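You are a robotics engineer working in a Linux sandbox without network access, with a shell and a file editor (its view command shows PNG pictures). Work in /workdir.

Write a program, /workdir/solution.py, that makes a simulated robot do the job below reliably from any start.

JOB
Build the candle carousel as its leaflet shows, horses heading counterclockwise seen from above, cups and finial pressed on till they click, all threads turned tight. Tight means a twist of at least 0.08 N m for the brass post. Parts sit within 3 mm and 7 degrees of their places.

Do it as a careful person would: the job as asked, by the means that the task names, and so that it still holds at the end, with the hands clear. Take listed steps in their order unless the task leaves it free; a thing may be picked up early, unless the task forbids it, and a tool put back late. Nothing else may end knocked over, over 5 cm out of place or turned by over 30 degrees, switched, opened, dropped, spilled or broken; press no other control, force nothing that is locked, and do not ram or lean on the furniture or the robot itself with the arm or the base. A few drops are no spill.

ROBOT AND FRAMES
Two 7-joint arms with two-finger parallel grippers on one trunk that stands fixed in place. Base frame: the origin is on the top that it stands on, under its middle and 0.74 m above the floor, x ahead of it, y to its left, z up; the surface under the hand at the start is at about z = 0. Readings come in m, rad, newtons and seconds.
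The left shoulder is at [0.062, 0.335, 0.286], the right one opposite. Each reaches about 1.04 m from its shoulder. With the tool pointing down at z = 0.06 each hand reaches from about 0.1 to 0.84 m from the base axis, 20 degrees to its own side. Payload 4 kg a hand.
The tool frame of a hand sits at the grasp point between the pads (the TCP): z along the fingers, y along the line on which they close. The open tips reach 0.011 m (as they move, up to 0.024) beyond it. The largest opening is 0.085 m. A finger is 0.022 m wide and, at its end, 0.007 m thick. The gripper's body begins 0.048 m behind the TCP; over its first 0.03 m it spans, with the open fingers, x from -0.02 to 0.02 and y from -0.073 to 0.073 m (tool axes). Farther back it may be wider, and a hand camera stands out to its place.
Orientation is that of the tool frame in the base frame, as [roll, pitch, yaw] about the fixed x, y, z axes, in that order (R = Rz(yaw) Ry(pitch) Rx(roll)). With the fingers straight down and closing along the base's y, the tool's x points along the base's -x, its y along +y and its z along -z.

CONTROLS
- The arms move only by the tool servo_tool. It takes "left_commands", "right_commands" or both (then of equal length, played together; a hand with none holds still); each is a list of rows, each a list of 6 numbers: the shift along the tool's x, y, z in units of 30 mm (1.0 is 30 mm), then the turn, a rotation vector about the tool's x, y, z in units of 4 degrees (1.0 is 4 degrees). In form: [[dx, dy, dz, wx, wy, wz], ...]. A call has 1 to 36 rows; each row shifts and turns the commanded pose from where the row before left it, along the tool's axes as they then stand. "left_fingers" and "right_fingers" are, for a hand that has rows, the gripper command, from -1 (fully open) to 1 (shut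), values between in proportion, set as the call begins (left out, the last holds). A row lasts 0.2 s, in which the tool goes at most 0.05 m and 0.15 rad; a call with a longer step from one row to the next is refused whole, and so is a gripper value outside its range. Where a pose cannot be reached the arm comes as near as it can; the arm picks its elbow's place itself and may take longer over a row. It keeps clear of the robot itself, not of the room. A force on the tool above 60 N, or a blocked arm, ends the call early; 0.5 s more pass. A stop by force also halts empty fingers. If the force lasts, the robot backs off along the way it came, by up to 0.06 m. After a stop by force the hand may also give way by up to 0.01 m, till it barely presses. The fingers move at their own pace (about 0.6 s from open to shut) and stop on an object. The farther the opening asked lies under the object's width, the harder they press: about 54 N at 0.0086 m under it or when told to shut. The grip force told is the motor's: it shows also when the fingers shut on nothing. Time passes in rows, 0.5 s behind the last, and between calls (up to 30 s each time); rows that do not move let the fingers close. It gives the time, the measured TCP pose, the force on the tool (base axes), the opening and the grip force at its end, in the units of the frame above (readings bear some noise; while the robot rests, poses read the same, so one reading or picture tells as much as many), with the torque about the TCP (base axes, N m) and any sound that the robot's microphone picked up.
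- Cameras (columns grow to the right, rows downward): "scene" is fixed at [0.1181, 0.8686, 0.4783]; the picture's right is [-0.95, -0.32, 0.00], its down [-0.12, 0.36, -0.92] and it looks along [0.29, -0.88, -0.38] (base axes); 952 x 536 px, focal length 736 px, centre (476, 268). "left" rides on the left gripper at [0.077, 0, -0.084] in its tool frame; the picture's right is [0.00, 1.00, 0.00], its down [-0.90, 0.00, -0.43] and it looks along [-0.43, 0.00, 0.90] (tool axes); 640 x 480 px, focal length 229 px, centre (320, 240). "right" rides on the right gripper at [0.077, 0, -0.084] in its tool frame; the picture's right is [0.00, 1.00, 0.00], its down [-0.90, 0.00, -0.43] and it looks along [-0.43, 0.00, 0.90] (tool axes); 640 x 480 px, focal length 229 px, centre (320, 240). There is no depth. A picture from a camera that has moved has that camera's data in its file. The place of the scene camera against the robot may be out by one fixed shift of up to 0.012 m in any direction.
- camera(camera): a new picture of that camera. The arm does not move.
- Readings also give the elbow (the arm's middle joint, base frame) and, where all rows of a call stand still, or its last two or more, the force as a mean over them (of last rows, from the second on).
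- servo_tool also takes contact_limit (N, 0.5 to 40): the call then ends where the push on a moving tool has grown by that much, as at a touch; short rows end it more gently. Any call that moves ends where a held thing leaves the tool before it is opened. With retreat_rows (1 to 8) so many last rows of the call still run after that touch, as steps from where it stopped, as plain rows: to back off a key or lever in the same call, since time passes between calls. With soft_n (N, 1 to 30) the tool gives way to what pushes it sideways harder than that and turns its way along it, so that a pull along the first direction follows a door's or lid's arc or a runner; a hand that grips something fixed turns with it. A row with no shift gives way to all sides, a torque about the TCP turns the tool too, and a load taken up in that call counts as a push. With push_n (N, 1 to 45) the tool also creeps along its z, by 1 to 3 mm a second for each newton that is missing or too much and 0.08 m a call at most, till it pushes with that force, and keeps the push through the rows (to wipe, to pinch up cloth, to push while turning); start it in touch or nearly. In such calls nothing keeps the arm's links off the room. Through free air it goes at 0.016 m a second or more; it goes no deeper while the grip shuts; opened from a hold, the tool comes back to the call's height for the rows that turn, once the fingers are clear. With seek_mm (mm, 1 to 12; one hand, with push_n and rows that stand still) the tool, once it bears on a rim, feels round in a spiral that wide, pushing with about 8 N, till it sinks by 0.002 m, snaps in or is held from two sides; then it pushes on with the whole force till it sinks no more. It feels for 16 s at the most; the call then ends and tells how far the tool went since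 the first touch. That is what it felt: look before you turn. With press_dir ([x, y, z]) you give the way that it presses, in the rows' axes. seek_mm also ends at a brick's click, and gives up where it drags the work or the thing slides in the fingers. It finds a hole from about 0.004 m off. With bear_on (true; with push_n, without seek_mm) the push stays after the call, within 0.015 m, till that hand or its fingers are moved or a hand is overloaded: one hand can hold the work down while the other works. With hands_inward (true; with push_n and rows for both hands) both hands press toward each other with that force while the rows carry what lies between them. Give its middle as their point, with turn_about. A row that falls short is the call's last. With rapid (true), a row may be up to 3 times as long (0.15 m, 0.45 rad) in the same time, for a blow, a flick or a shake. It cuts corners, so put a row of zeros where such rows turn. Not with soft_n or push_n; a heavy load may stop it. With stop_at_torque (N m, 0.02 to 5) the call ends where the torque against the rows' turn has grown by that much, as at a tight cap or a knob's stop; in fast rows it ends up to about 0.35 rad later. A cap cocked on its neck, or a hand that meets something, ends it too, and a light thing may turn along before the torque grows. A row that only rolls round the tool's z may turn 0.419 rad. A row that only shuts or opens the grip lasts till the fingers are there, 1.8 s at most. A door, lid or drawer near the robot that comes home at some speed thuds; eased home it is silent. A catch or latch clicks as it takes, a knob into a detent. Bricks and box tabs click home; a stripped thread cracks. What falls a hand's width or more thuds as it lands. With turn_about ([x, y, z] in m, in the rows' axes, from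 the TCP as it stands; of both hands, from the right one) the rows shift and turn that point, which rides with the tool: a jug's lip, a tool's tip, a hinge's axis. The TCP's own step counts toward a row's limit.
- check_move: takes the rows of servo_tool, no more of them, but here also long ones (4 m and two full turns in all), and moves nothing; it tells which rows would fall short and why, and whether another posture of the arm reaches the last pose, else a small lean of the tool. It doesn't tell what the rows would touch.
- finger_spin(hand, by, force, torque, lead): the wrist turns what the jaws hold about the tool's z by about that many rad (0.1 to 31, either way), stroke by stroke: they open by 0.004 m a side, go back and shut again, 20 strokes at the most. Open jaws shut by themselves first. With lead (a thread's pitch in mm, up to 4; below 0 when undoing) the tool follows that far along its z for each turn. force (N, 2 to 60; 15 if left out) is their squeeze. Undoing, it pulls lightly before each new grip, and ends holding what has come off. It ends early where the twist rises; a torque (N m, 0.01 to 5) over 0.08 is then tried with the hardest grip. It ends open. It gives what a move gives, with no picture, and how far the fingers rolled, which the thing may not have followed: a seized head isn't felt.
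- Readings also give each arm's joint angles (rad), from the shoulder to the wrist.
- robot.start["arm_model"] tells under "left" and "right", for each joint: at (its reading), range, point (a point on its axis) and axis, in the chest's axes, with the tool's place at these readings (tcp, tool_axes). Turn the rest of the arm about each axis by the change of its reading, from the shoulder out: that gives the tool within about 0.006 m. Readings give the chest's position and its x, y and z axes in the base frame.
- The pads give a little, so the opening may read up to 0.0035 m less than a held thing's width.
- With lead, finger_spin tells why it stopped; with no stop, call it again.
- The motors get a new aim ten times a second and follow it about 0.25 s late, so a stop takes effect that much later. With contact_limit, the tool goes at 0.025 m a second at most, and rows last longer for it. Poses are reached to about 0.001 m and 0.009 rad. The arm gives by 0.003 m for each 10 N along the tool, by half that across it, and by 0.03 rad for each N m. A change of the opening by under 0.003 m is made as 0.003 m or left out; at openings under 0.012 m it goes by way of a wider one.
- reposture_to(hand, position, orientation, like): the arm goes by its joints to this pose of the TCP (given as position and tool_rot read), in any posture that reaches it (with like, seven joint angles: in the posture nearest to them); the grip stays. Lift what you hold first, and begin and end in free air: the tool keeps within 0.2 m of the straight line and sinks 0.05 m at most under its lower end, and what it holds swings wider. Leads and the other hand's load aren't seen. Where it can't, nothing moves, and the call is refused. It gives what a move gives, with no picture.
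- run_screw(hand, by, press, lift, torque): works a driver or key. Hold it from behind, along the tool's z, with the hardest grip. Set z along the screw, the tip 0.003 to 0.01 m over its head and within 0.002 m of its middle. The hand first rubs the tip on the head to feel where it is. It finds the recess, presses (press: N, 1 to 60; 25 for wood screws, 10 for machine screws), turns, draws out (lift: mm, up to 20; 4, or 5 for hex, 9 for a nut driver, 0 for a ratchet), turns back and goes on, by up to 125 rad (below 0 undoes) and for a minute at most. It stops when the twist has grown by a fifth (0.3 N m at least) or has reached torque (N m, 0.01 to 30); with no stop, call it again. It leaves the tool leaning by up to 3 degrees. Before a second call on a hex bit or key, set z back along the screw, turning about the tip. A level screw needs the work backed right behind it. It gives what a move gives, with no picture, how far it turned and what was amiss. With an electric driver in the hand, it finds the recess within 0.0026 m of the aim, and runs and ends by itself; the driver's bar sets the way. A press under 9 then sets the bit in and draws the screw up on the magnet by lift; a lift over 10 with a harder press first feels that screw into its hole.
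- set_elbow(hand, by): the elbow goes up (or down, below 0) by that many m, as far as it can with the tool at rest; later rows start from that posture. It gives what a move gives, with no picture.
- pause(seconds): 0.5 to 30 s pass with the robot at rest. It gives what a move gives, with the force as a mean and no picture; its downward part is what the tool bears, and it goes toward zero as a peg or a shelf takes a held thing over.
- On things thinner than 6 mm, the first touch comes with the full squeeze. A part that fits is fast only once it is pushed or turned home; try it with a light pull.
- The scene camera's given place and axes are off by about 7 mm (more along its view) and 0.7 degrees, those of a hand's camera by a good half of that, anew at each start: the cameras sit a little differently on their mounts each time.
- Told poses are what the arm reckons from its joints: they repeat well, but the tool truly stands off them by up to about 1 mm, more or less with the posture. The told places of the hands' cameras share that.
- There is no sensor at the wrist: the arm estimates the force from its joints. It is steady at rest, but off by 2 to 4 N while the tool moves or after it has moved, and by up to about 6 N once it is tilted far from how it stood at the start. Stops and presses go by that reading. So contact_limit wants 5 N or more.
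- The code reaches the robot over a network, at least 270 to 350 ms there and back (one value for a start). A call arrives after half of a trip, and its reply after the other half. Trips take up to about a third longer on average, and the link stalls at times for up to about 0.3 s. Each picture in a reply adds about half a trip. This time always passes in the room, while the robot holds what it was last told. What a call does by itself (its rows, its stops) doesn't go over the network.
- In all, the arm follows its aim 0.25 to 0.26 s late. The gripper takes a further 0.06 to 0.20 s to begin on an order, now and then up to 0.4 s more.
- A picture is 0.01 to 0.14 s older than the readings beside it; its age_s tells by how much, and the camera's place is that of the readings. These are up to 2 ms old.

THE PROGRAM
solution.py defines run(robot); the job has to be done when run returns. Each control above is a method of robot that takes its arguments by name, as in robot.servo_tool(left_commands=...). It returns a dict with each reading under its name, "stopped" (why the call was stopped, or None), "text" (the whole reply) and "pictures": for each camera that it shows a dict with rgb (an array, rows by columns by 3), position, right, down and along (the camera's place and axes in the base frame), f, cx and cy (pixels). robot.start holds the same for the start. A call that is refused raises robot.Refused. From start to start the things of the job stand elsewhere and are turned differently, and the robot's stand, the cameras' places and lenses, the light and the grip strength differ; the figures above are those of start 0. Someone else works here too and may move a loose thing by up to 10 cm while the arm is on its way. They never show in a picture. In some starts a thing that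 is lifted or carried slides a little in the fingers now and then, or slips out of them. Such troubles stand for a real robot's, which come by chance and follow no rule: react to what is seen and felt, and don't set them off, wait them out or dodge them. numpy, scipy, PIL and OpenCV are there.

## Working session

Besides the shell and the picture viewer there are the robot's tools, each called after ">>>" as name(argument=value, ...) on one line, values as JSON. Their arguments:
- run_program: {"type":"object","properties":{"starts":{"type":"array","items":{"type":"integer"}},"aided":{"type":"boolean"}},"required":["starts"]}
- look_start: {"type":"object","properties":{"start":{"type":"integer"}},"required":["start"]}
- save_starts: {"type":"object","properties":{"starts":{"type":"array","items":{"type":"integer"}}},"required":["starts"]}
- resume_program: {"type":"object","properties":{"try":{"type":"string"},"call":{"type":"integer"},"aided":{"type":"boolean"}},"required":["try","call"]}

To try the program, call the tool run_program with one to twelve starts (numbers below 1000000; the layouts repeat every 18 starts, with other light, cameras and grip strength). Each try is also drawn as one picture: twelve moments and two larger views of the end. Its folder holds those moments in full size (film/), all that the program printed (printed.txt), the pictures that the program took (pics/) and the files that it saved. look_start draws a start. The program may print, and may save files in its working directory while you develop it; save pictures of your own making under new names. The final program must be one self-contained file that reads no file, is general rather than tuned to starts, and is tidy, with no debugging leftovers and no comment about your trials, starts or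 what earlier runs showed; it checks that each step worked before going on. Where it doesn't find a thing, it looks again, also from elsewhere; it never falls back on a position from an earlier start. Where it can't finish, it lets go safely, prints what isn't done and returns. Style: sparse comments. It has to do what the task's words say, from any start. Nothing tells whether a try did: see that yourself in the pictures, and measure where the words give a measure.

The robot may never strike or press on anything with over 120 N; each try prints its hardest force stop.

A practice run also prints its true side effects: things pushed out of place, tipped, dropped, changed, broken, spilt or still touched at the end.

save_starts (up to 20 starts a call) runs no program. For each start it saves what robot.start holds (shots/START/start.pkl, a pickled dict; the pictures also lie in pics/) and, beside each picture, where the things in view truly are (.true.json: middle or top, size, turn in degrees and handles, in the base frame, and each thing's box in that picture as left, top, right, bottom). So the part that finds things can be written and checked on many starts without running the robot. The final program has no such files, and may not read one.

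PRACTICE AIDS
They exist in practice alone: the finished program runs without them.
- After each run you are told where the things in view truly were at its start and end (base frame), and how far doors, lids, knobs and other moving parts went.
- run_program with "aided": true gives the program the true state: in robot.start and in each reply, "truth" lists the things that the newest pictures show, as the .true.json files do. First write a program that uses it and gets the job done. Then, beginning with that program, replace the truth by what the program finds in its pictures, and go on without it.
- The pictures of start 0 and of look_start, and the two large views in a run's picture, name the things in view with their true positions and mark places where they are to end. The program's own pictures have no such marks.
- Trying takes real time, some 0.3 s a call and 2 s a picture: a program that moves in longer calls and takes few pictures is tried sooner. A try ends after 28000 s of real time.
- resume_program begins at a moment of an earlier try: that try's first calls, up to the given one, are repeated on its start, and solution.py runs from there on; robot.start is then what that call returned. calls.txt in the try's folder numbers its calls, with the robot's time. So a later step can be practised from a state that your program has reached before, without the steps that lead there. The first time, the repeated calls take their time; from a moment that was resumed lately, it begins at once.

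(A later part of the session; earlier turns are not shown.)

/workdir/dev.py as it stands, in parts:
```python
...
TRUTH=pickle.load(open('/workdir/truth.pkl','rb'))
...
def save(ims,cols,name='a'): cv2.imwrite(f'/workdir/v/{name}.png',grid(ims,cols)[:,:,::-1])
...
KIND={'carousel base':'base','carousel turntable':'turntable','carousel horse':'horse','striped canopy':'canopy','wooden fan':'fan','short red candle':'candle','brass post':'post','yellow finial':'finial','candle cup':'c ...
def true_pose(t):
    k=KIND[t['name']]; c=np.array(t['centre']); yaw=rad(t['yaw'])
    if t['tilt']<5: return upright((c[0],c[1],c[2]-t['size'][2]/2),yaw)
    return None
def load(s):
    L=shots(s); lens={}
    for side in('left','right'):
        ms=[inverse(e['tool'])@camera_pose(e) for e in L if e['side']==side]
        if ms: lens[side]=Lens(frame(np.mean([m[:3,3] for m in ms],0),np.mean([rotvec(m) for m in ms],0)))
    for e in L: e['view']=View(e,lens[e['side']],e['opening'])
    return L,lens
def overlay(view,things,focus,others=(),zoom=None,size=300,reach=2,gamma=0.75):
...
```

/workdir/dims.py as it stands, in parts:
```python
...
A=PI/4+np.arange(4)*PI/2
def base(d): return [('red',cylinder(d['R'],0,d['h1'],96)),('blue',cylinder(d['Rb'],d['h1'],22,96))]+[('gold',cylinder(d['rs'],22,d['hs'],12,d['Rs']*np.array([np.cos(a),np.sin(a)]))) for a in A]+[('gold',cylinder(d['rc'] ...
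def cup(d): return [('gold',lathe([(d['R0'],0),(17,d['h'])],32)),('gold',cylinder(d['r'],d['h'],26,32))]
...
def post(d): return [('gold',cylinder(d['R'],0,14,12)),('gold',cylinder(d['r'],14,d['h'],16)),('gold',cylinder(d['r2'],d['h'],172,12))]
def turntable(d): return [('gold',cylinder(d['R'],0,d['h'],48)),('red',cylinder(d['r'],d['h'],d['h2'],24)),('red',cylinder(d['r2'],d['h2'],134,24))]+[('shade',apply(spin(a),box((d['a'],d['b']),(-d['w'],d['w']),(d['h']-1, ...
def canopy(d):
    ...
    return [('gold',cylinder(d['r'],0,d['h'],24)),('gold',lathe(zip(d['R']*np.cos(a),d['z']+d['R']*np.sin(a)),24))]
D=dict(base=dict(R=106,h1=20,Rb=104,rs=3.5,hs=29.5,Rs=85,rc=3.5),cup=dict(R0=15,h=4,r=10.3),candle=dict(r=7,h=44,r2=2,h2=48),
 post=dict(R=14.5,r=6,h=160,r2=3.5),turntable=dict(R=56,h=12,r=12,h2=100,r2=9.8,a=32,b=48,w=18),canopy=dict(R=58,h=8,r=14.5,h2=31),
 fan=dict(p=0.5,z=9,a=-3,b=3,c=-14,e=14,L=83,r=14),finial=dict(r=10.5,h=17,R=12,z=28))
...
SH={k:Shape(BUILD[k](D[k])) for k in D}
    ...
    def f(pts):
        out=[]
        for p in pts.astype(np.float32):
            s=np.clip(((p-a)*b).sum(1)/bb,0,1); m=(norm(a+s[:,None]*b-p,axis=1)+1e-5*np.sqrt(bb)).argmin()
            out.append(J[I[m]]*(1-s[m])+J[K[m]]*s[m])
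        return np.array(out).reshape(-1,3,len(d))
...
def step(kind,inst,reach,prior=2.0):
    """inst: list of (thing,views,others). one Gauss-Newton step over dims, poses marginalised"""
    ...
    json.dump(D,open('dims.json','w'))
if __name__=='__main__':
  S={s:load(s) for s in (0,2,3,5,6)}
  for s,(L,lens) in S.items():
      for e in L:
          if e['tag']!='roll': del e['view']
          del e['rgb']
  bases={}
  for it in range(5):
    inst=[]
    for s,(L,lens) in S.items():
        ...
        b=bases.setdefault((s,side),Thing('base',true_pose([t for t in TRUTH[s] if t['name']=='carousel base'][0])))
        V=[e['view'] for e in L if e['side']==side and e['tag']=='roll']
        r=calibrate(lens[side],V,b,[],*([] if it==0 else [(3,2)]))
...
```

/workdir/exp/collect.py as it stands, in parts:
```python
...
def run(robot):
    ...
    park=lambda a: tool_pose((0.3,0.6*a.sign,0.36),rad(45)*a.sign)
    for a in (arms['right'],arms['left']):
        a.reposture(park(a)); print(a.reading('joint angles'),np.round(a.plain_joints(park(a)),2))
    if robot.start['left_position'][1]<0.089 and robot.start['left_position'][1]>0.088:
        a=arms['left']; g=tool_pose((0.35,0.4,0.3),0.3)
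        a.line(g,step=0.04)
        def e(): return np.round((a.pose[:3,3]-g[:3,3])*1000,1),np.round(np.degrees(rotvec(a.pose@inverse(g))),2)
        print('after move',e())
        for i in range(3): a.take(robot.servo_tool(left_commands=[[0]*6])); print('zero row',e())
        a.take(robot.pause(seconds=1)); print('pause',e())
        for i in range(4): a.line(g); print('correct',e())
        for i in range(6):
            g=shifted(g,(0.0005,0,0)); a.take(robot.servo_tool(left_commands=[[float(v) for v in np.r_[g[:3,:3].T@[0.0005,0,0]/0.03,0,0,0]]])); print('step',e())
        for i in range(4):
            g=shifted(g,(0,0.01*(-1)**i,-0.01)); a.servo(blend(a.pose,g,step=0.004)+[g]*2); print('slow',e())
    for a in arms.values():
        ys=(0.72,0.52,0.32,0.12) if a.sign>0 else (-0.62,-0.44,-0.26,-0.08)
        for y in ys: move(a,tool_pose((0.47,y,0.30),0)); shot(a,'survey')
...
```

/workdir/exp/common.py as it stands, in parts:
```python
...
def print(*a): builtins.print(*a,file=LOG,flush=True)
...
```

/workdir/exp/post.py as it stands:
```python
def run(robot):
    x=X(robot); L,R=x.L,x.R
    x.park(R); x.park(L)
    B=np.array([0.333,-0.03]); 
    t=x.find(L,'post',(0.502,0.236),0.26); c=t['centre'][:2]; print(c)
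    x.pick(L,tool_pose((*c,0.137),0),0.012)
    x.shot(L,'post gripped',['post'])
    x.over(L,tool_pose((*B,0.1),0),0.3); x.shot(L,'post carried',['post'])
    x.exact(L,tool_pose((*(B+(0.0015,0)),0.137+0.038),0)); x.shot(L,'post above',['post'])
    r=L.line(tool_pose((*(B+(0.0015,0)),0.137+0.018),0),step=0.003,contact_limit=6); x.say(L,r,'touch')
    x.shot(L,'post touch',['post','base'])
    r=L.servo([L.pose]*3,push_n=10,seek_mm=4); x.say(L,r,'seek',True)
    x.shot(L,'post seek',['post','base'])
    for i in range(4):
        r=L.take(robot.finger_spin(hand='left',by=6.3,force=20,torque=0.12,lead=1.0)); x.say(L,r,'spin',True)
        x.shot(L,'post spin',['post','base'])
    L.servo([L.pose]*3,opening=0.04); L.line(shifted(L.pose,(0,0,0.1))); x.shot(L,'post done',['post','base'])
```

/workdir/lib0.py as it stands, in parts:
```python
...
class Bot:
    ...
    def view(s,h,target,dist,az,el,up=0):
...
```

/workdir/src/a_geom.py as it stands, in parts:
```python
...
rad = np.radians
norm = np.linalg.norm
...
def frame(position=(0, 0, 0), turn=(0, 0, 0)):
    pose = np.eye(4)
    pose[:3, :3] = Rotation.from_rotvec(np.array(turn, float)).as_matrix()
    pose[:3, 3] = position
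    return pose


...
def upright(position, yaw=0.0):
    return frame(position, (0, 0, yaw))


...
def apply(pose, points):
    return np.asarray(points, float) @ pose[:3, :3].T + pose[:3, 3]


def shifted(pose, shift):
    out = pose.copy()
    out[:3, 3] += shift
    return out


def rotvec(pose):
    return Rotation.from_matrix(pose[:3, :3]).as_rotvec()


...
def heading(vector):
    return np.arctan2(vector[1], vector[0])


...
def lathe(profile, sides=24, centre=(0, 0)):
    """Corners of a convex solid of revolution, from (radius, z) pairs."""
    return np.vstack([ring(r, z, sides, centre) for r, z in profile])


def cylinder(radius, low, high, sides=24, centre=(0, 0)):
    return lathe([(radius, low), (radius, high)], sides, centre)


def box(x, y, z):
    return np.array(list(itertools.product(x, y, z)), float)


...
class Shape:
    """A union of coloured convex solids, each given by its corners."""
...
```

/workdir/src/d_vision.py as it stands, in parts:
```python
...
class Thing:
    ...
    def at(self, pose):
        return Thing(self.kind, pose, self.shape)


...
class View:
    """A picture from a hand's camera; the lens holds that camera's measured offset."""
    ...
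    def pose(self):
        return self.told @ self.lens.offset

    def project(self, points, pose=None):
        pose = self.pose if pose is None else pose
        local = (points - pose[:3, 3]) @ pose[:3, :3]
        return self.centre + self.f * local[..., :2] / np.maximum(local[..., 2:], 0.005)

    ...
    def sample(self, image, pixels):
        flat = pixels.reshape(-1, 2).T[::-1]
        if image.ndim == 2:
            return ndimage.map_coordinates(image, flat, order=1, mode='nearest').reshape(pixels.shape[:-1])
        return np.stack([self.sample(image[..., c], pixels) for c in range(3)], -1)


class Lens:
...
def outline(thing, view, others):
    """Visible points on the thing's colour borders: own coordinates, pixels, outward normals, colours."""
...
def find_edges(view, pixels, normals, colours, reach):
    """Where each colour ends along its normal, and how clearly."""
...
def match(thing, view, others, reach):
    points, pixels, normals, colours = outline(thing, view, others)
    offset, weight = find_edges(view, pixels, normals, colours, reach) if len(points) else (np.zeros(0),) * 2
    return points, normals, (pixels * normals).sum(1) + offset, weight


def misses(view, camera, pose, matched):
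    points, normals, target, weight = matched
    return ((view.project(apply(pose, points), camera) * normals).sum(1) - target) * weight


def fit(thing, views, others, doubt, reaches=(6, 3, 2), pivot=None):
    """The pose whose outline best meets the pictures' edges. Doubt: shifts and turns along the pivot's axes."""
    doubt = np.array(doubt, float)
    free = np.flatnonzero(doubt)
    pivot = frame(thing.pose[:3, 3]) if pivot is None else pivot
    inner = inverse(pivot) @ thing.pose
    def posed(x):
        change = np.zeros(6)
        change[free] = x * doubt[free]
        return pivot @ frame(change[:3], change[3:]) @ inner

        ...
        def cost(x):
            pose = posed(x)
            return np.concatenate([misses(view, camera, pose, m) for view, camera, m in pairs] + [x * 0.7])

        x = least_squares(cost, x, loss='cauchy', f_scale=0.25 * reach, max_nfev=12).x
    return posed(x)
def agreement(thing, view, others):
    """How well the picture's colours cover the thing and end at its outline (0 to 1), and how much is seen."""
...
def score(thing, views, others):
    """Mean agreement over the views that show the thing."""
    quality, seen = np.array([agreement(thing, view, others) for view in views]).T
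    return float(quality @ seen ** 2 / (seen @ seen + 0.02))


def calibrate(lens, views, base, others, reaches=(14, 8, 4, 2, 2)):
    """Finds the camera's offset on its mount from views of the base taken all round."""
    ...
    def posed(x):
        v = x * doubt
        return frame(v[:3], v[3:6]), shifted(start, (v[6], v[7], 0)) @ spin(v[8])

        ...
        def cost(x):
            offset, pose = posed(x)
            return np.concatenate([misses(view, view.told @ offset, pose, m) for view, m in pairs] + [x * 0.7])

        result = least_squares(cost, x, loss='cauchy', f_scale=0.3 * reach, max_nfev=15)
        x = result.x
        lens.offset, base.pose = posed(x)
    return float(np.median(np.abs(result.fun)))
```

```bash
cd /workdir && python3 - <<'E'
import re
s=open('src/d_vision.py').read()
s=s.replace('''def misses(view, camera, pose, matched):
    points, normals, target, weight = matched
    return ((view.project(apply(pose, points), camera) * normals).sum(1) - target) * weight
''','''def misses(view, camera, pose, matched):
    points, normals, target, weight = matched
    return ((view.project(apply(pose, points), camera) * normals).sum(1) - target) * weight


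def tamed(miss, reach):
    """Pixel misses in standard deviations, with outliers damped and no view counting for too much."""
    knee = 0.3 * reach
    return np.sign(miss) * knee * np.sqrt(np.log1p((miss / knee) ** 2)) / 0.3 / np.sqrt(1 + len(miss) / 40)
''')
s=s.replace('''            return np.concatenate([misses(view, camera, pose, m) for view, camera, m in pairs] + [x * 0.7])

        x = least_squares(cost, x, loss='cauchy', f_scale=0.25 * reach, max_nfev=12).x''','''            return np.concatenate([tamed(misses(view, camera, pose, m), reach) for view, camera, m in pairs] + [x])

        x = least_squares(cost, x, max_nfev=10).x''')
s=s.replace('''            return np.concatenate([misses(view, view.told @ offset, pose, m) for view, m in pairs] + [x * 0.7])

        result = least_squares(cost, x, loss='cauchy', f_scale=0.3 * reach, max_nfev=15)
        x = result.x
        lens.offset, base.pose = posed(x)
    return float(np.median(np.abs(result.fun)))''','''            return np.concatenate([tamed(misses(v, v.told @ offset, pose, m), reach) for v, m in pairs] + [x])

        x = least_squares(cost, x, max_nfev=10).x
        lens.offset, base.pose = posed(x)
    return float(np.median(np.abs(np.concatenate([misses(v, v.pose, base.pose, m)[m[3] > 0] for v, m in pairs]))))''')
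open('src/d_vision.py','w').write(s)
s=open('dims.py').read()
s=s.replace("if e['tag']!='roll': del e['view']","if e['tag']=='fingers' or norm(e['tool'][:2,3]-[t for t in TRUTH[s] if t['name']=='carousel base'][0]['centre'][:2])>0.25: del e['view']")
s=s.replace("if e['side']==side and e['tag']=='roll']","if e['side']==side and 'view' in e]").replace("range(5):\n    inst","range(4):\n    inst").replace("it==4","it==3")
s+='''
  L,lens=S[0]; b=bases[0,'left']; V=[e['view'] for e in L if e['side']=='left' and e['tag']=='roll']
  B=base(D['base']); st=Thing('x',b.pose,Shape([B[2]])); ce=Thing('x',b.pose,Shape([B[-1]]))
  rim=lambda a: Thing('x',b.pose,Shape([('red',box((-9,9),(-9,9),(0,18))+np.array([104*np.cos(a),104*np.sin(a),0]))]))
  save([overlay(V[4],[b],b,size=400),overlay(V[4],[b],st,size=400),overlay(V[5],[b],ce,size=400),overlay(V[6],[b],st,size=400)]+[overlay(V[4],[b],rim(a),size=400) for a in(0,1.5,3,4.7)],4)
'''
open('dims.py','w').write(s)
E
rm -f dims.json; export OMP_NUM_THREADS=1 OPENBLAS_NUM_THREADS=1; time python3 dims.py
```

```text
base {'R': 106.534, 'h1': 21.478, 'Rb': 103.77, 'rs': 3.239, 'hs': 29.786, 'Rs': 85.226, 'rc': 3.441} res 0.51
base {'R': 106.928, 'h1': 20.534, 'Rb': 103.598, 'rs': 3.101, 'hs': 30.217, 'Rs': 85.206, 'rc': 3.431} res 0.36
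base {'R': 107.066, 'h1': 20.064, 'Rb': 103.524, 'rs': 3.033, 'hs': 30.325, 'Rs': 85.199, 'rc': 3.418} res 0.29
0 left 0.24 [ 3.3 -3.1  0.3] [-0.09 -0.19  0.26] [332.9 -30. ] -90.0 [([0.333, -0.03], -90.0)]
0 right 0.26 [ 1.   0.4 -6.4] [-0.2  -0.05 -0.12] [333.7 -30.4] -90.0 [([0.333, -0.03], -90.0)]
2 left 0.22 [ 1.3  5.6 -6.1] [-0.28  0.41 -0.07] [332.1  70. ] -90.2 [([0.333, 0.07], -90.0)]
2 right 0.25 [ 2.6  5.6 -1.3] [-0.12  0.7  -0.04] [334.   70.1] -90.0 [([0.333, 0.07], -90.0)]
3 left 0.23 [-0.9  0.6 -3. ] [-0.08 -0.11  0.16] [334.   68.9] -90.0 [([0.333, 0.07], -90.0)]
3 right 0.23 [  1.6   0.5 -12.1] [-0.33  0.38 -0.24] [332.8  70.4] -90.0 [([0.333, 0.07], -90.0)]
5 left 0.21 [2.5 3.4 2.1] [0.36 0.13 0.05] [ 335.  -141.9] -89.5 [([0.335, -0.142], -89.0)]
5 right 0.24 [  1.4  -1.9 -14.3] [ 0.02  0.12 -0.15] [ 336.5 -142.5] -89.2 [([0.335, -0.142], -89.0)]
6 left 0.26 [ 2.2  4.4 -3.7] [-0.27  0.15 -0.19] [333.3 170.9] -90.0 [([0.333, 0.17], -90.0)]
6 right 0.22 [-0.1 -0.3  1.4] [-0.01  0.35 -0.13] [333.6 169.1] -89.9 [([0.333, 0.17], -90.0)]
base {'R': 107.104, 'h1': 19.851, 'Rb': 103.483, 'rs': 2.999, 'hs': 30.313, 'Rs': 85.2, 'rc': 3.405} res 0.28
real	1m30.117s
user	1m27.767s
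sys	0m2.292s
```

View /workdir/v/a.png

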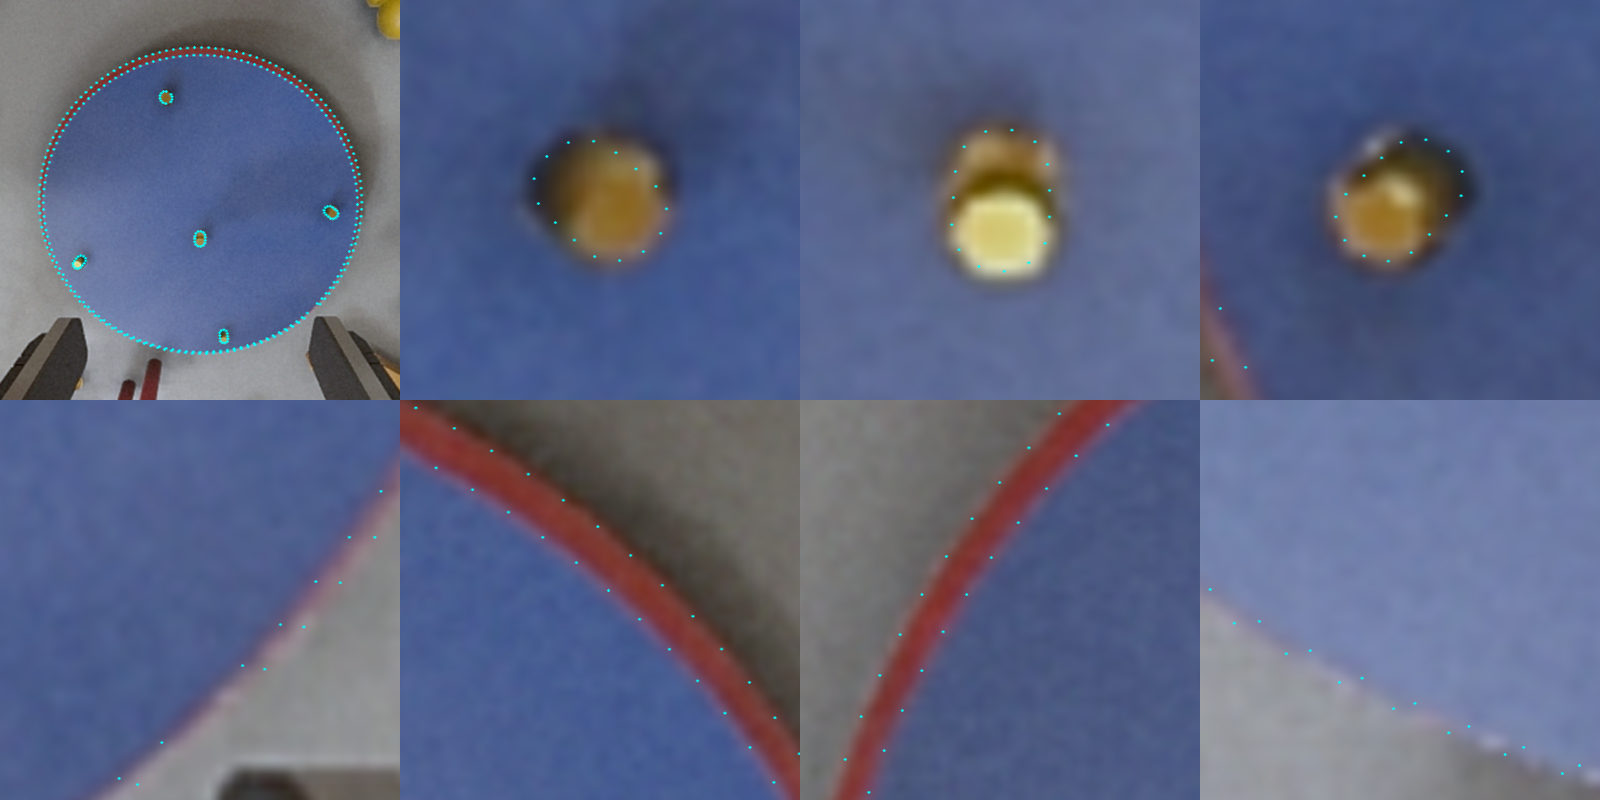

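```bash
cd /workdir && cat > t1.py <<'E'
from dims import *
L,lens=load(0)
b=Thing('base',true_pose([t for t in TRUTH[0] if t['name']=='carousel base'][0]))
V=[e['view'] for e in L if e['side']=='left' and e['tag']=='roll']
lens['left'].offset=frame(np.array([3.3,-3.1,0.3])/1000,rad([-0.09,-0.19,0.26]))
v=V[4]
pts,px,n,col=outline(b,v,[])
off,w=find_edges(v,px,n,col,2)
np.set_printoptions(precision=2,suppress=True,linewidth=200)
for c in (3,4):
    k=np.flatnonzero(col==c); print(c,off[k][::4],w[k][::4])
k=np.flatnonzero(col==3)[np.argmin(px[col==3][:,1])]
t=np.arange(-5,4,0.5); line=px[k]+t[:,None]*n[k]
print(off[k]);print(np.c_[t,v.sample(v.rgb,line),v.sample(v.maps['red'],line)])
E
export OMP_NUM_THREADS=1; python3 t1.py
```

```text
3 [-1.05 -0.98 -0.67 -0.5  -0.79 -0.5  -0.5  -0.53 -0.5  -1.47 -1.83 -0.05 -0.13 -0.22 -0.42 -0.27 -0.29 -0.13 -0.43 -0.32 -0.09 -0.01  0.03  0.17 -0.17 -0.22  0.1   0.07 -0.2  -0.08  0.49 -0.56 -1.04
 -1.72 -1.3 ] [0.   0.   0.   0.   0.   0.   0.   0.   0.   0.   0.   0.   0.67 1.   1.   1.   1.   1.   1.   1.   1.   1.   1.   1.   1.   1.   1.   1.   1.   1.   0.79 0.09 0.   0.   0.  ]
4 [ 0.44  0.34  0.45  0.6   0.53  0.14  1.07  0.66  1.05  0.35  0.27  0.25  0.44  0.47  0.23  0.14  0.1  -0.15 -0.22 -0.14 -0.35 -0.42 -0.24 -0.27 -0.08 -0.04  0.    0.02  0.22  0.1   0.11  0.01  0.12
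  0.17  0.15] [1. 1. 1. 1. 1. 1. 1. 1. 1. 1. 1. 1. 1. 1. 1. 1. 1. 1. 1. 1. 1. 1. 1. 1. 1. 1. 1. 1. 1. 1. 1. 1. 1. 1. 1.]
0.08619005876323099
[[-5.   88.81 37.69 47.38  0.87]
 [-4.5  94.05 36.62 37.66  0.98]
 [-4.   96.   35.03 32.2   1.  ]
 [-3.5  97.35 33.48 27.79  1.  ]
 [-3.   97.63 32.67 27.18  1.  ]
 [-2.5  97.69 32.09 27.53  1.  ]
 [-2.   96.08 32.68 27.93  1.  ]
 [-1.5  94.11 33.56 28.36  1.  ]
 [-1.   89.52 35.19 29.71  1.  ]
 [-0.5  84.25 36.91 31.23  0.99]
 [ 0.   71.34 33.46 26.97  0.76]
 [ 0.5  56.55 28.77 21.32  0.46]
 [ 1.   49.6  30.68 23.17  0.24]
 [ 1.5  44.55 34.19 26.79  0.04]
 [ 2.   42.77 35.61 29.22  0.  ]
 [ 2.5  41.77 36.39 31.34  0.  ]
 [ 3.   43.28 38.19 33.98  0.  ]
 [ 3.5  45.56 40.32 36.85  0.  ]]
```

```bash
cd /workdir && cat > calall.py <<'E'
from dims import *
D['base']=dict(R=106.8,h1=20.5,Rb=103.8,rs=3.1,hs=30,Rs=85,rc=3.4); SH['base']=Shape(base(D['base'])); json.dump(D,open('dims.json','w'))
out={}
for s in range(int(sys.argv[1]),18,2):
    L,lens=load(s); t=[t for t in TRUTH[s] if t['name']=='carousel base'][0]
    for side in lens:
        b=Thing('base',true_pose(t))
        V=[e['view'] for e in L if e['side']==side and e['tag']!='fingers' and norm(e['tool'][:2,3]-t['centre'][:2])<0.25]
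        r=calibrate(lens[side],V,b,[])
        # finger tip gap in the picture
        gaps=[]
        for v in V:
            a=v.project(apply(v.hand.pose,[(0.0,0.0425,0.005),(0.0,-0.0425,0.005)])); g=[]
            for p,n in zip(a,((-1,0),(1,0))):
                o,w=find_edges(v,p[None],np.array([n],float),np.array([1]),4); g.append(o[0] if w[0]>0.9 else np.nan)
            gaps.append(g)
        g=np.nanmedian(gaps,0)
        out[s,side]=(lens[side].offset,b.pose)
        print(s,side[0],len(V),'%.2f'%r,np.round(lens[side].offset[:3,3]*1000,1),np.round(np.degrees(rotvec(lens[side].offset)),2),np.round((b.pose[:2,3]-t['centre'][:2])*1000,1),'%.1f'%(np.degrees(heading(b.pose[:3,0]))-t['yaw']),'f %.0f'%V[0].f,'fingers',np.round(g,2),flush=True)
pickle.dump(out,open(f'cal{sys.argv[1]}.pkl','wb'))
E
export OMP_NUM_THREADS=1 OPENBLAS_NUM_THREADS=1; python3 calall.py 0 > /tmp/c0 2>&1 & python3 calall.py 1 > /tmp/c1 2>&1; wait; sort -n /tmp/c0 /tmp/c1
```

```text
0 l 9 0.36 [ 3.3 -3.1  0. ] [-0.11 -0.19  0.25] [-0.1 -0. ] 0.0 f 229 fingers [0.44 3.16]
0 r 10 0.36 [ 1.1  0.5 -6.6] [-0.21 -0.06 -0.12] [ 0.7 -0.4] -0.1 f 229 fingers [1.41 1.73]
1 l 11 0.39 [ 0.6  0.4 -8.5] [-0.22  0.04  0.16] [-0.1 -0.3] -0.0 f 229 fingers [0.06 1.93]
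1 r 7 0.31 [-0.5  3.  -5.9] [ 0.03  0.02 -0.06] [-1.1  0.4] -0.2 f 229 fingers [2.06 0.53]
2 l 9 0.33 [ 1.3  5.7 -6.3] [-0.29  0.41 -0.07] [-0.9 -0. ] -0.2 f 229 fingers [0.7  1.64]
2 r 9 0.37 [ 2.7  5.6 -1.5] [-0.13  0.69 -0.04] [1.  0.1] 0.0 f 229 fingers [2.41 0.84]
3 l 9 0.34 [-1.   0.6 -3.2] [-0.11 -0.09  0.16] [ 1.  -1.1] -0.0 f 229 fingers [1.01 2.34]
3 r 9 0.35 [  1.7   0.4 -12.4] [-0.36  0.34 -0.23] [-0.2  0.4] -0.0 f 229 fingers [2.65 0.22]
4 l 11 0.38 [  0.6   2.5 -11.9] [-0.08  0.05 -0.01] [ 0.1 -0.5] 0.0 f 229 fingers [-0.29  2.73]
4 r 4 0.25 [ 0.5 -4.1  2.3] [-0.52  0.02 -0.11] [-0.2  1.4] 0.0 f 229 fingers [0.18 1.41]
5 l 7 0.32 [2.6 3.1 1.9] [0.29 0.12 0.05] [0.  0.2] -0.5 f 229 fingers [1.02 2.01]
5 r 11 0.35 [  1.4  -1.9 -14.5] [ 0.01  0.12 -0.16] [ 1.5 -0.5] -0.2 f 229 fingers [0.94 1.51]
6 l 11 0.36 [ 2.2  4.4 -3.9] [-0.28  0.15 -0.18] [0.2 0.9] 0.0 f 229 fingers [1.15 1.46]
6 r 7 0.33 [ 0.1 -0.4  1.2] [-0.06  0.3  -0.04] [ 0.6 -0.9] -0.0 f 229 fingers [1.18 2.8 ]
7 l 9 0.36 [2.6 2.3 0.6] [ 0.   -0.17  0.02] [0.  0.2] -0.0 f 229 fingers [1.58 1.77]
7 r 9 0.36 [-1.6  6.7 -8.4] [-0.27  0.16  0.44] [ 0.3 -1. ] 0.1 f 229 fingers [0.57 1.82]
8 l 9 0.35 [2.8 2.6 5.4] [0.57 0.01 0.51] [-1.4  0.9] -0.1 f 229 fingers [1.   1.51]
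8 r 9 0.38 [  2.3  -0.6 -11.9] [ 0.02 -0.02 -0.52] [0.2 0.3] -0.0 f 229 fingers [2.19 0.42]
9 l 9 0.35 [-0.2 -0.2 -6.8] [ 0.1  -0.56  0.01] [0.1 0.3] -0.1 f 229 fingers [1.06 1.9 ]
9 r 10 0.35 [-0.6  3.6 -3.8] [0.03 0.21 0.37] [1.  0.6] 0.1 f 229 fingers [2.76 0.82]
10 l 9 0.36 [-0.7 -2.4 -6.2] [-0.15 -0.14  0.32] [-0.3  0.9] 0.0 f 229 fingers [1.21 1.66]
10 r 9 0.36 [-5.4  0.2 -7.2] [-0.1   0.31  0.21] [-0.2 -0.2] 0.1 f 229 fingers [2.22 0.46]
11 l 9 0.37 [ 1.3 -2.4 -6.9] [-0.32 -0.6   0.29] [ 0.4 -0.1] -0.1 f 229 fingers [1.91 1.58]
11 r 9 0.36 [-4.5  0.4 -2.2] [-0.32  0.24 -0.5 ] [-1. -0.] 0.2 f 229 fingers [1.84 2.26]
12 l 11 0.43 [ 3.9  0.1 -7.9] [ 0.16  0.36 -0.25] [0.2 0.7] -0.1 f 229 fingers [ 2.38 -0.16]
12 r 7 0.31 [-0.6  2.2 -0.4] [-0.47  0.31  0.12] [ 0.1 -0.3] -0.0 f 229 fingers [1.22 2.11]
13 l 9 0.36 [-2.5 -1.9 -2.4] [-0.21 -0.25 -0.09] [-0.7  1. ] -0.0 f 229 fingers [2.45 0.65]
13 r 9 0.35 [ 1.9 -3.  -4.3] [0.13 0.22 0.39] [ 1.6 -0.6] 0.0 f 229 fingers [2.02 1.89]
14 l 9 0.37 [-1.6 -0.1 -0.2] [-0.42 -0.03  0.15] [-0.2  0.4] -0.1 f 229 fingers [1.34 1.81]
14 r 10 0.39 [ 0.6  0.2 -4.9] [-0.46  0.51  0.47] [-0.7 -0.9] -0.1 f 229 fingers [-0.11  1.26]
15 l 9 0.40 [ 1.3  2.8 -7.5] [-0.19 -0.07 -0.03] [-0.3 -0.7] -0.2 f 229 fingers [-0.28  1.27]
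15 r 9 0.35 [-5.8  6.6  1.7] [-0.37 -0.05 -0.15] [-1.1  0.2] -0.2 f 229 fingers [2.39 1.18]
16 l 9 0.36 [1.5 5.  4.5] [ 0.24 -0.21 -0.31] [-0.2  0. ] 0.1 f 229 fingers [0.39 2.37]
16 r 10 0.38 [-2.2  0.1 -6.5] [0.1  0.38 0.31] [ 0.9 -0.1] 0.0 f 229 fingers [1.62 2.03]
17 l 11 0.36 [-0.5 -0.8 -6. ] [-0.52 -0.4  -0.23] [0.4 0.5] -0.1 f 229 fingers [1.75 1.42]
17 r 7 0.33 [2.4 3.1 1.7] [ 0.36 -0.13 -0.12] [ 0.7 -0.6] -0.2 f 229 fingers [0.97 2.41]
```

```bash
cd /workdir && cat > t2.py <<'E'
from dims import *
cal={**pickle.load(open('cal0.pkl','rb')),**pickle.load(open('cal1.pkl','rb'))}
for s in (0,1,3,5,8):
    L,lens=load(s); t=[t for t in TRUTH[s] if t['name']=='carousel base'][0]
    for side in lens:
        lens[side].offset,p=cal[s,side]; b=Thing('base',p)
        V=[e['view'] for e in L if e['side']==side and e['tag']!='fingers' and norm(e['tool'][:2,3]-t['centre'][:2])<0.25]
        M=[]
        for v in V:
            pts,n,tg,w=match(b,v,[],2); k=(np.abs(np.hypot(pts[:,0],pts[:,1])-0.1038)<0.0006)&(pts[:,2]>0.0215); M.append((pts[k],n[k],tg[k],w[k]))
        def cost(x,free):
            x=x*free; off=frame(x[:3]/1000,rad(x[3:6])); out=[]
            for v,(pts,n,tg,w) in zip(V,M):
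                P=apply(shifted(p,(x[6]/1000,x[7]/1000,0)),pts*(1+x[8]/104,1+x[8]/104,1)); c=v.told@off; l=(P-c[:3,3])@c[:3,:3]; u=l[:,:2]/l[:,2:]
                u=u*(1+x[10]/100*(u*u).sum(1,keepdims=True))*(1+x[9]/100)
                out.append(tamed((((v.centre+v.f*u)*n).sum(1)-tg-x[11])*w,2))
            return np.concatenate(out+[x[:6]/(4,4,8,.5,.5,.5),x[6:]/10])
        for free in ([1]*9+[0,0,0],[1]*9+[0,0,1],[1]*12):
            r=least_squares(cost,np.zeros(12),args=(np.array(free),)); print(s,side[0],np.round(r.x*free,2),'%.1f'%r.cost)
E
export OMP_NUM_THREADS=1; python3 -W ignore -c "
import numpy as np; np.set_printoptions(suppress=True,linewidth=200); exec(open('t2.py').read())"
```

```text
0 l [ 2.48 -3.21  4.25 -0.03 -0.01  0.29 -0.    0.01 -2.12  0.    0.    0.  ] 72.7
0 l [ 2.24 -3.07  4.71 -0.02  0.05  0.28  0.    0.01 -2.65 -0.    0.   -0.32] 70.5
0 l [ 2.46 -3.39  5.85 -0.11 -0.    0.28  0.01  0.   -3.21 -0.26 -0.29 -0.7 ] 66.8
0 r [ 2.01  0.54 -2.23 -0.07 -0.24 -0.2   0.04 -0.03 -2.11  0.    0.    0.  ] 104.3
0 r [ 2.11  0.68 -1.95 -0.05 -0.27 -0.2   0.04 -0.03 -2.49 -0.   -0.   -0.25] 102.7
0 r [ 1.37  0.12 -0.3  -0.18 -0.11 -0.22  0.03 -0.02 -3.19 -0.4  -0.38 -0.72] 87.6
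1 l [ 0.08  0.7  -3.24 -0.04  0.17  0.14  0.02  0.01 -2.62  0.    0.    0.  ] 93.7
1 l [ 0.08  0.7  -3.24 -0.04  0.17  0.14  0.02  0.01 -2.62 -0.    0.   -0.  ] 93.7
1 l [ 0.19  0.47 -2.26 -0.1   0.15  0.15  0.02  0.01 -3.11 -0.23 -0.19 -0.34] 91.6
1 r [-0.71  2.62 -1.04  0.08  0.08 -0.08  0.04  0.01 -2.38  0.    0.    0.  ] 65.5
1 r [-0.68  2.94 -0.03  0.14  0.07 -0.06  0.04  0.01 -3.3  -0.    0.   -0.48] 64.9
1 r [-0.6   2.09 -1.53  0.04  0.05 -0.08  0.04  0.01 -2.62 -0.74  3.29 -0.35] 62.8
3 l [-1.49  0.41  0.98 -0.02  0.02  0.19 -0.01  0.02 -2.05  0.    0.    0.  ] 83.0
3 l [-1.51  0.43  1.03 -0.02  0.03  0.19 -0.01  0.02 -2.11  0.    0.   -0.04] 83.0
3 l [-1.39 -0.06  3.92 -0.16  0.    0.19 -0.    0.02 -3.45 -0.87 -0.36 -1.01] 79.8
3 r [ 2.59  0.24 -8.15 -0.28  0.16 -0.33  0.03 -0.05 -2.04  0.    0.    0.  ] 97.4
3 r [ 2.24  0.   -8.88 -0.31  0.24 -0.34  0.02 -0.04 -1.21  0.    0.    0.49] 93.6
3 r [ 1.68 -0.83 -5.   -0.52  0.35 -0.34  0.03 -0.02 -2.99 -1.01 -0.59 -0.7 ] 80.7
5 l [ 2.33  2.53  6.34  0.29  0.17  0.06 -0.    0.01 -2.22  0.    0.    0.  ] 56.8
5 l [ 2.34  2.73  6.94  0.32  0.17  0.07 -0.    0.   -2.78  0.    0.   -0.3 ] 56.5
5 l [ 2.22  2.04  5.86  0.23  0.18  0.08 -0.01  0.01 -2.34 -0.57  2.41 -0.25] 55.1
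5 r [  1.53  -1.75 -10.4    0.13   0.08  -0.14   0.04  -0.    -2.02   0.     0.     0.  ] 98.2
5 r [  1.52  -1.8  -10.46   0.13   0.08  -0.14   0.04  -0.01  -1.9    0.     0.     0.09] 97.9
5 r [ 1.4  -2.34 -8.09 -0.01  0.11 -0.15  0.05 -0.   -3.06 -0.56 -0.47 -0.69] 87.5
8 l [ 2.18  2.33  9.59  0.65  0.14  0.58 -0.02  0.01 -2.11  0.    0.    0.  ] 96.8
8 l [ 2.1   2.45  9.85  0.66  0.16  0.58 -0.02  0.01 -2.44 -0.    0.   -0.21] 95.6
8 l [ 2.17  2.05 11.87  0.55  0.14  0.58 -0.01  0.   -3.42 -0.59 -0.33 -0.94] 93.1
8 r [ 3.08 -0.86 -7.75  0.09 -0.2  -0.55  0.01 -0.03 -1.97  0.    0.    0.  ] 103.9
8 r [ 3.22 -0.78 -7.48  0.1  -0.23 -0.54  0.01 -0.03 -2.27  0.    0.   -0.18] 103.4
8 r [ 2.98 -1.08 -7.94  0.04 -0.18 -0.53  0.02 -0.02 -2.03  0.26 -0.3   0.03] 98.2
```

```bash
cd /workdir && python3 - <<'E'
s=open('dims.py').read()
s=s.replace("('red',cylinder(d['R'],0,d['h1'],96)),('blue',cylinder(d['Rb'],d['h1'],22,96))","('red',lathe([(d['R'],0),(d['R'],d['h1']),(d['R2'],21.8)],96)),('blue',cylinder(d['Rb'],21.7,22,96))")
s=s.replace("dict(R=106,h1=20,Rb=104,rs=3.5,hs=29.5,Rs=85,rc=3.5)","dict(R=106,h1=17,R2=102.5,Rb=101.8,rs=3.1,hs=30,Rs=84,rc=3.4)")
s=s.replace("S={s:load(s) for s in (0,2,3,5,6)}","S={s:load(s) for s in (0,3,5)}").replace("range(4):\n    inst","range(3):\n    inst").replace("it==3","it==2")
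open('dims.py','w').write(s)
E
rm -f dims.json; export OMP_NUM_THREADS=1 OPENBLAS_NUM_THREADS=1; time python3 dims.py
```

```text
base {'R': 105.764, 'h1': 18.208, 'R2': 102.5, 'Rb': 101.811, 'rs': 3.036, 'hs': 29.628, 'Rs': 83.931, 'rc': 3.327} res 0.26
base {'R': 105.698, 'h1': 18.56, 'R2': 102.5, 'Rb': 101.82, 'rs': 3.002, 'hs': 29.636, 'Rs': 83.905, 'rc': 3.289} res 0.22
0 left 0.18 [ 2.4 -3.4  4. ] [-0.07  0.01  0.29] [332.8 -30. ] -90.0 [([0.333, -0.03], -90.0)]
0 right 0.19 [ 1.8  0.4 -2.6] [-0.11 -0.21 -0.19] [333.7 -30.4] -90.0 [([0.333, -0.03], -90.0)]
3 left 0.17 [-1.4  0.3  0.8] [-0.04 -0.    0.19] [333.9  68.9] -90.0 [([0.333, 0.07], -90.0)]
3 right 0.19 [ 2.5  0.1 -8.3] [-0.32  0.17 -0.3 ] [332.8  70.4] -90.0 [([0.333, 0.07], -90.0)]
5 left 0.15 [2.5 2.5 5.8] [0.27 0.14 0.07] [ 335.  -141.8] -89.5 [([0.335, -0.142], -89.0)]
5 right 0.2 [  1.6  -1.9 -10.4] [ 0.1   0.07 -0.15] [ 336.5 -142.5] -89.2 [([0.335, -0.142], -89.0)]
base {'R': 105.694, 'h1': 18.606, 'R2': 102.5, 'Rb': 101.83, 'rs': 2.987, 'hs': 29.682, 'Rs': 83.894, 'rc': 3.276} res 0.22
real	1m1.230s
user	0m59.606s
sys	0m1.480s
```

View /workdir/v/a.png

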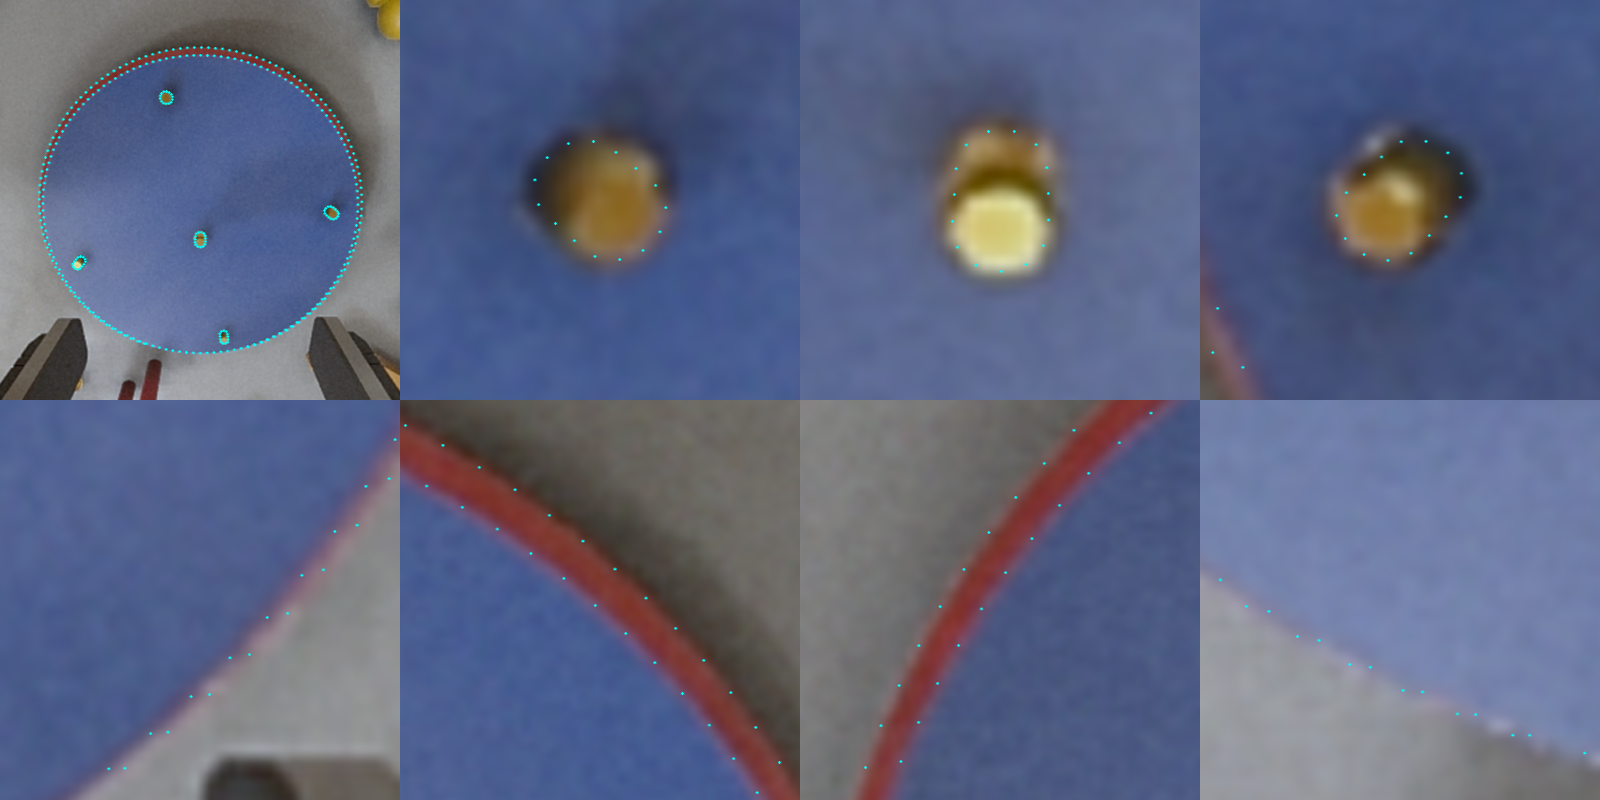

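```bash
cd /workdir && cat runs/003_start0/pics/018_left.json; echo
cat > dims2.py <<'E'
from dims import *
L,lens=load(0)
lens['left'].offset=frame(np.array([2.4,-3.4,4])/1000,rad([-0.07,0.01,0.29])); lens['right'].offset=frame(np.array([1.8,.4,-2.6])/1000,rad([-0.11,-0.21,-0.19]))
def pic(f,opening=0.085):
    p=json.load(open(f.replace('.png','.json'))); p['rgb']=cv2.imread(f)[:,:,::-1].copy()
    return View(p,lens['left' if 'left' in f else 'right'],opening)
V=[e['view'] for e in L if e['tag']!='fingers']+[pic(f) for f in sorted(glob.glob('runs/00[23]_start0/pics/*[lr][ei]*t.png')) if '000_' not in f]
T=[]
for t in TRUTH[0]:
    k=KIND.get(t['name'])
    if k in SH:
        p=true_pose(t)
        if p is None: p=upright((*t['centre'][:2],0.0113),rad(85))@frame(turn=(0,-rad(88),0))@frame((0,0,-0.02))@frame(turn=(0,0,0)); p=upright((*t['centre'][:2],0.0118),rad(-90))@frame(turn=(0,rad(88),0))@frame((0,0,-0.02))
        T.append(Thing(k,p,SH[k]))
def near(t,n=8):
    c=[v for v in V if agreement(t,v,[])[1]>0.9 and (t.middle-v.pose[:3,3])@v.pose[:3,2]>0.05]
    return sorted(c,key=lambda v:norm(t.middle-v.pose[:3,3]))[:n]
if __name__=='__main__':
  ims=[]
  for k in sys.argv[1:]:
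    I=[(t,near(t),[o for o in T if o is not t]) for t in T if t.kind==k]
    for t,vs,o in I:
        if k in('canopy','fan','finial'):
            c=[t.at(upright(t.middle,a)@frame(-t.middle)@t.pose) for a in rad(np.arange(0,{'canopy':60,'fan':45,'finial':360}[k],5))]
            t.pose=max(c,key=lambda q:score(q,vs[:3],o)).pose
    for reach in (5,4,3,2,2):
        for t,vs,o in I: t.pose=fit(t,vs,o,[.005,.005,0,0,0,.1 if k in('canopy','fan','finial','turntable','post') else 0],(reach,),frame(t.middle))
        step(k,I,reach)
    for t,vs,o in I: print(np.round(t.middle*1000,1),round(np.degrees(heading(t.pose[:3,0]))),'score %.2f'%score(t,vs,o))
    t,vs,o=I[0]; ims+=[overlay(v,[t],t,o,size=340) for v in vs[:5]]
  save(ims,5)
E
export OMP_NUM_THREADS=1 OPENBLAS_NUM_THREADS=1; time python3 dims2.py cup candle post finial
```

```text
{"position": [0.2557, -0.0292, 0.1543], "right": [0.0044, 1.0, -0.0008], "down": [0.9047, -0.0036, 0.4262], "along": [0.4262, -0.0027, -0.9047], "f": 228.6, "cx": 320.0, "cy": 240.0, "age_s": 0.046}
cup {'R0': 14.421, 'h': 3.73, 'r': 10.319} res 0.73
cup {'R0': 13.504, 'h': 3.696, 'r': 10.334} res 0.65
cup {'R0': 12.987, 'h': 3.748, 'r': 10.363} res 0.63
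cup {'R0': 12.948, 'h': 3.779, 'r': 10.399} res 0.62
cup {'R0': 12.921, 'h': 3.796, 'r': 10.418} res 0.61
[135.3  -5.3  13. ] 162 score 0.85
[ 164.5 -183.    13. ] -58 score 0.87
[ 207.1 -272.6   13. ] -134 score 0.90
candle {'r': 6.58, 'h': 46.746, 'r2': 3.823, 'h2': 50.315} res 0.83
candle {'r': 6.527, 'h': 47.782, 'r2': 3.552, 'h2': 50.697} res 0.45
candle {'r': 6.532, 'h': 47.753, 'r2': 2.852, 'h2': 51.285} res 0.40
candle {'r': 6.537, 'h': 47.722, 'r2': 2.757, 'h2': 51.417} res 0.38
candle {'r': 6.54, 'h': 47.708, 'r2': 2.651, 'h2': 51.53} res 0.37
[261.6 137.9  26.3] 148 score 0.81
[478.1  17.8  26.3] -32 score 0.87
[196.3 -68.   26.3] -175 score 0.71
[160.  -60.4  26.3] 72 score 0.79
post {'R': 13.919, 'r': 5.816, 'h': 160.954, 'r2': 3.385} res 0.40
post {'R': 13.832, 'r': 5.8, 'h': 161.429, 'r2': 3.354} res 0.30
post {'R': 13.811, 'r': 5.816, 'h': 161.503, 'r2': 3.363} res 0.27
post {'R': 13.798, 'r': 5.818, 'h': 161.549, 'r2': 3.379} res 0.27
post {'R': 13.801, 'r': 5.82, 'h': 161.555, 'r2': 3.389} res 0.27
[502.  235.9  86. ] 46 score 0.88
finial {'r': 10.713, 'h': 16.132, 'R': 12.294, 'z': 27.978} res 0.56
finial {'r': 10.772, 'h': 15.915, 'R': 12.358, 'z': 27.956} res 0.42
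finial {'r': 10.771, 'h': 15.846, 'R': 12.37, 'z': 27.97} res 0.41
finial {'r': 10.75, 'h': 15.804, 'R': 12.37, 'z': 27.986} res 0.40
finial {'r': 10.739, 'h': 15.764, 'R': 12.37, 'z': 27.997} res 0.40
[495.8 -44.9  11.8] -105 score 0.92
real	0m11.512s
user	0m10.685s
sys	0m0.823s
```

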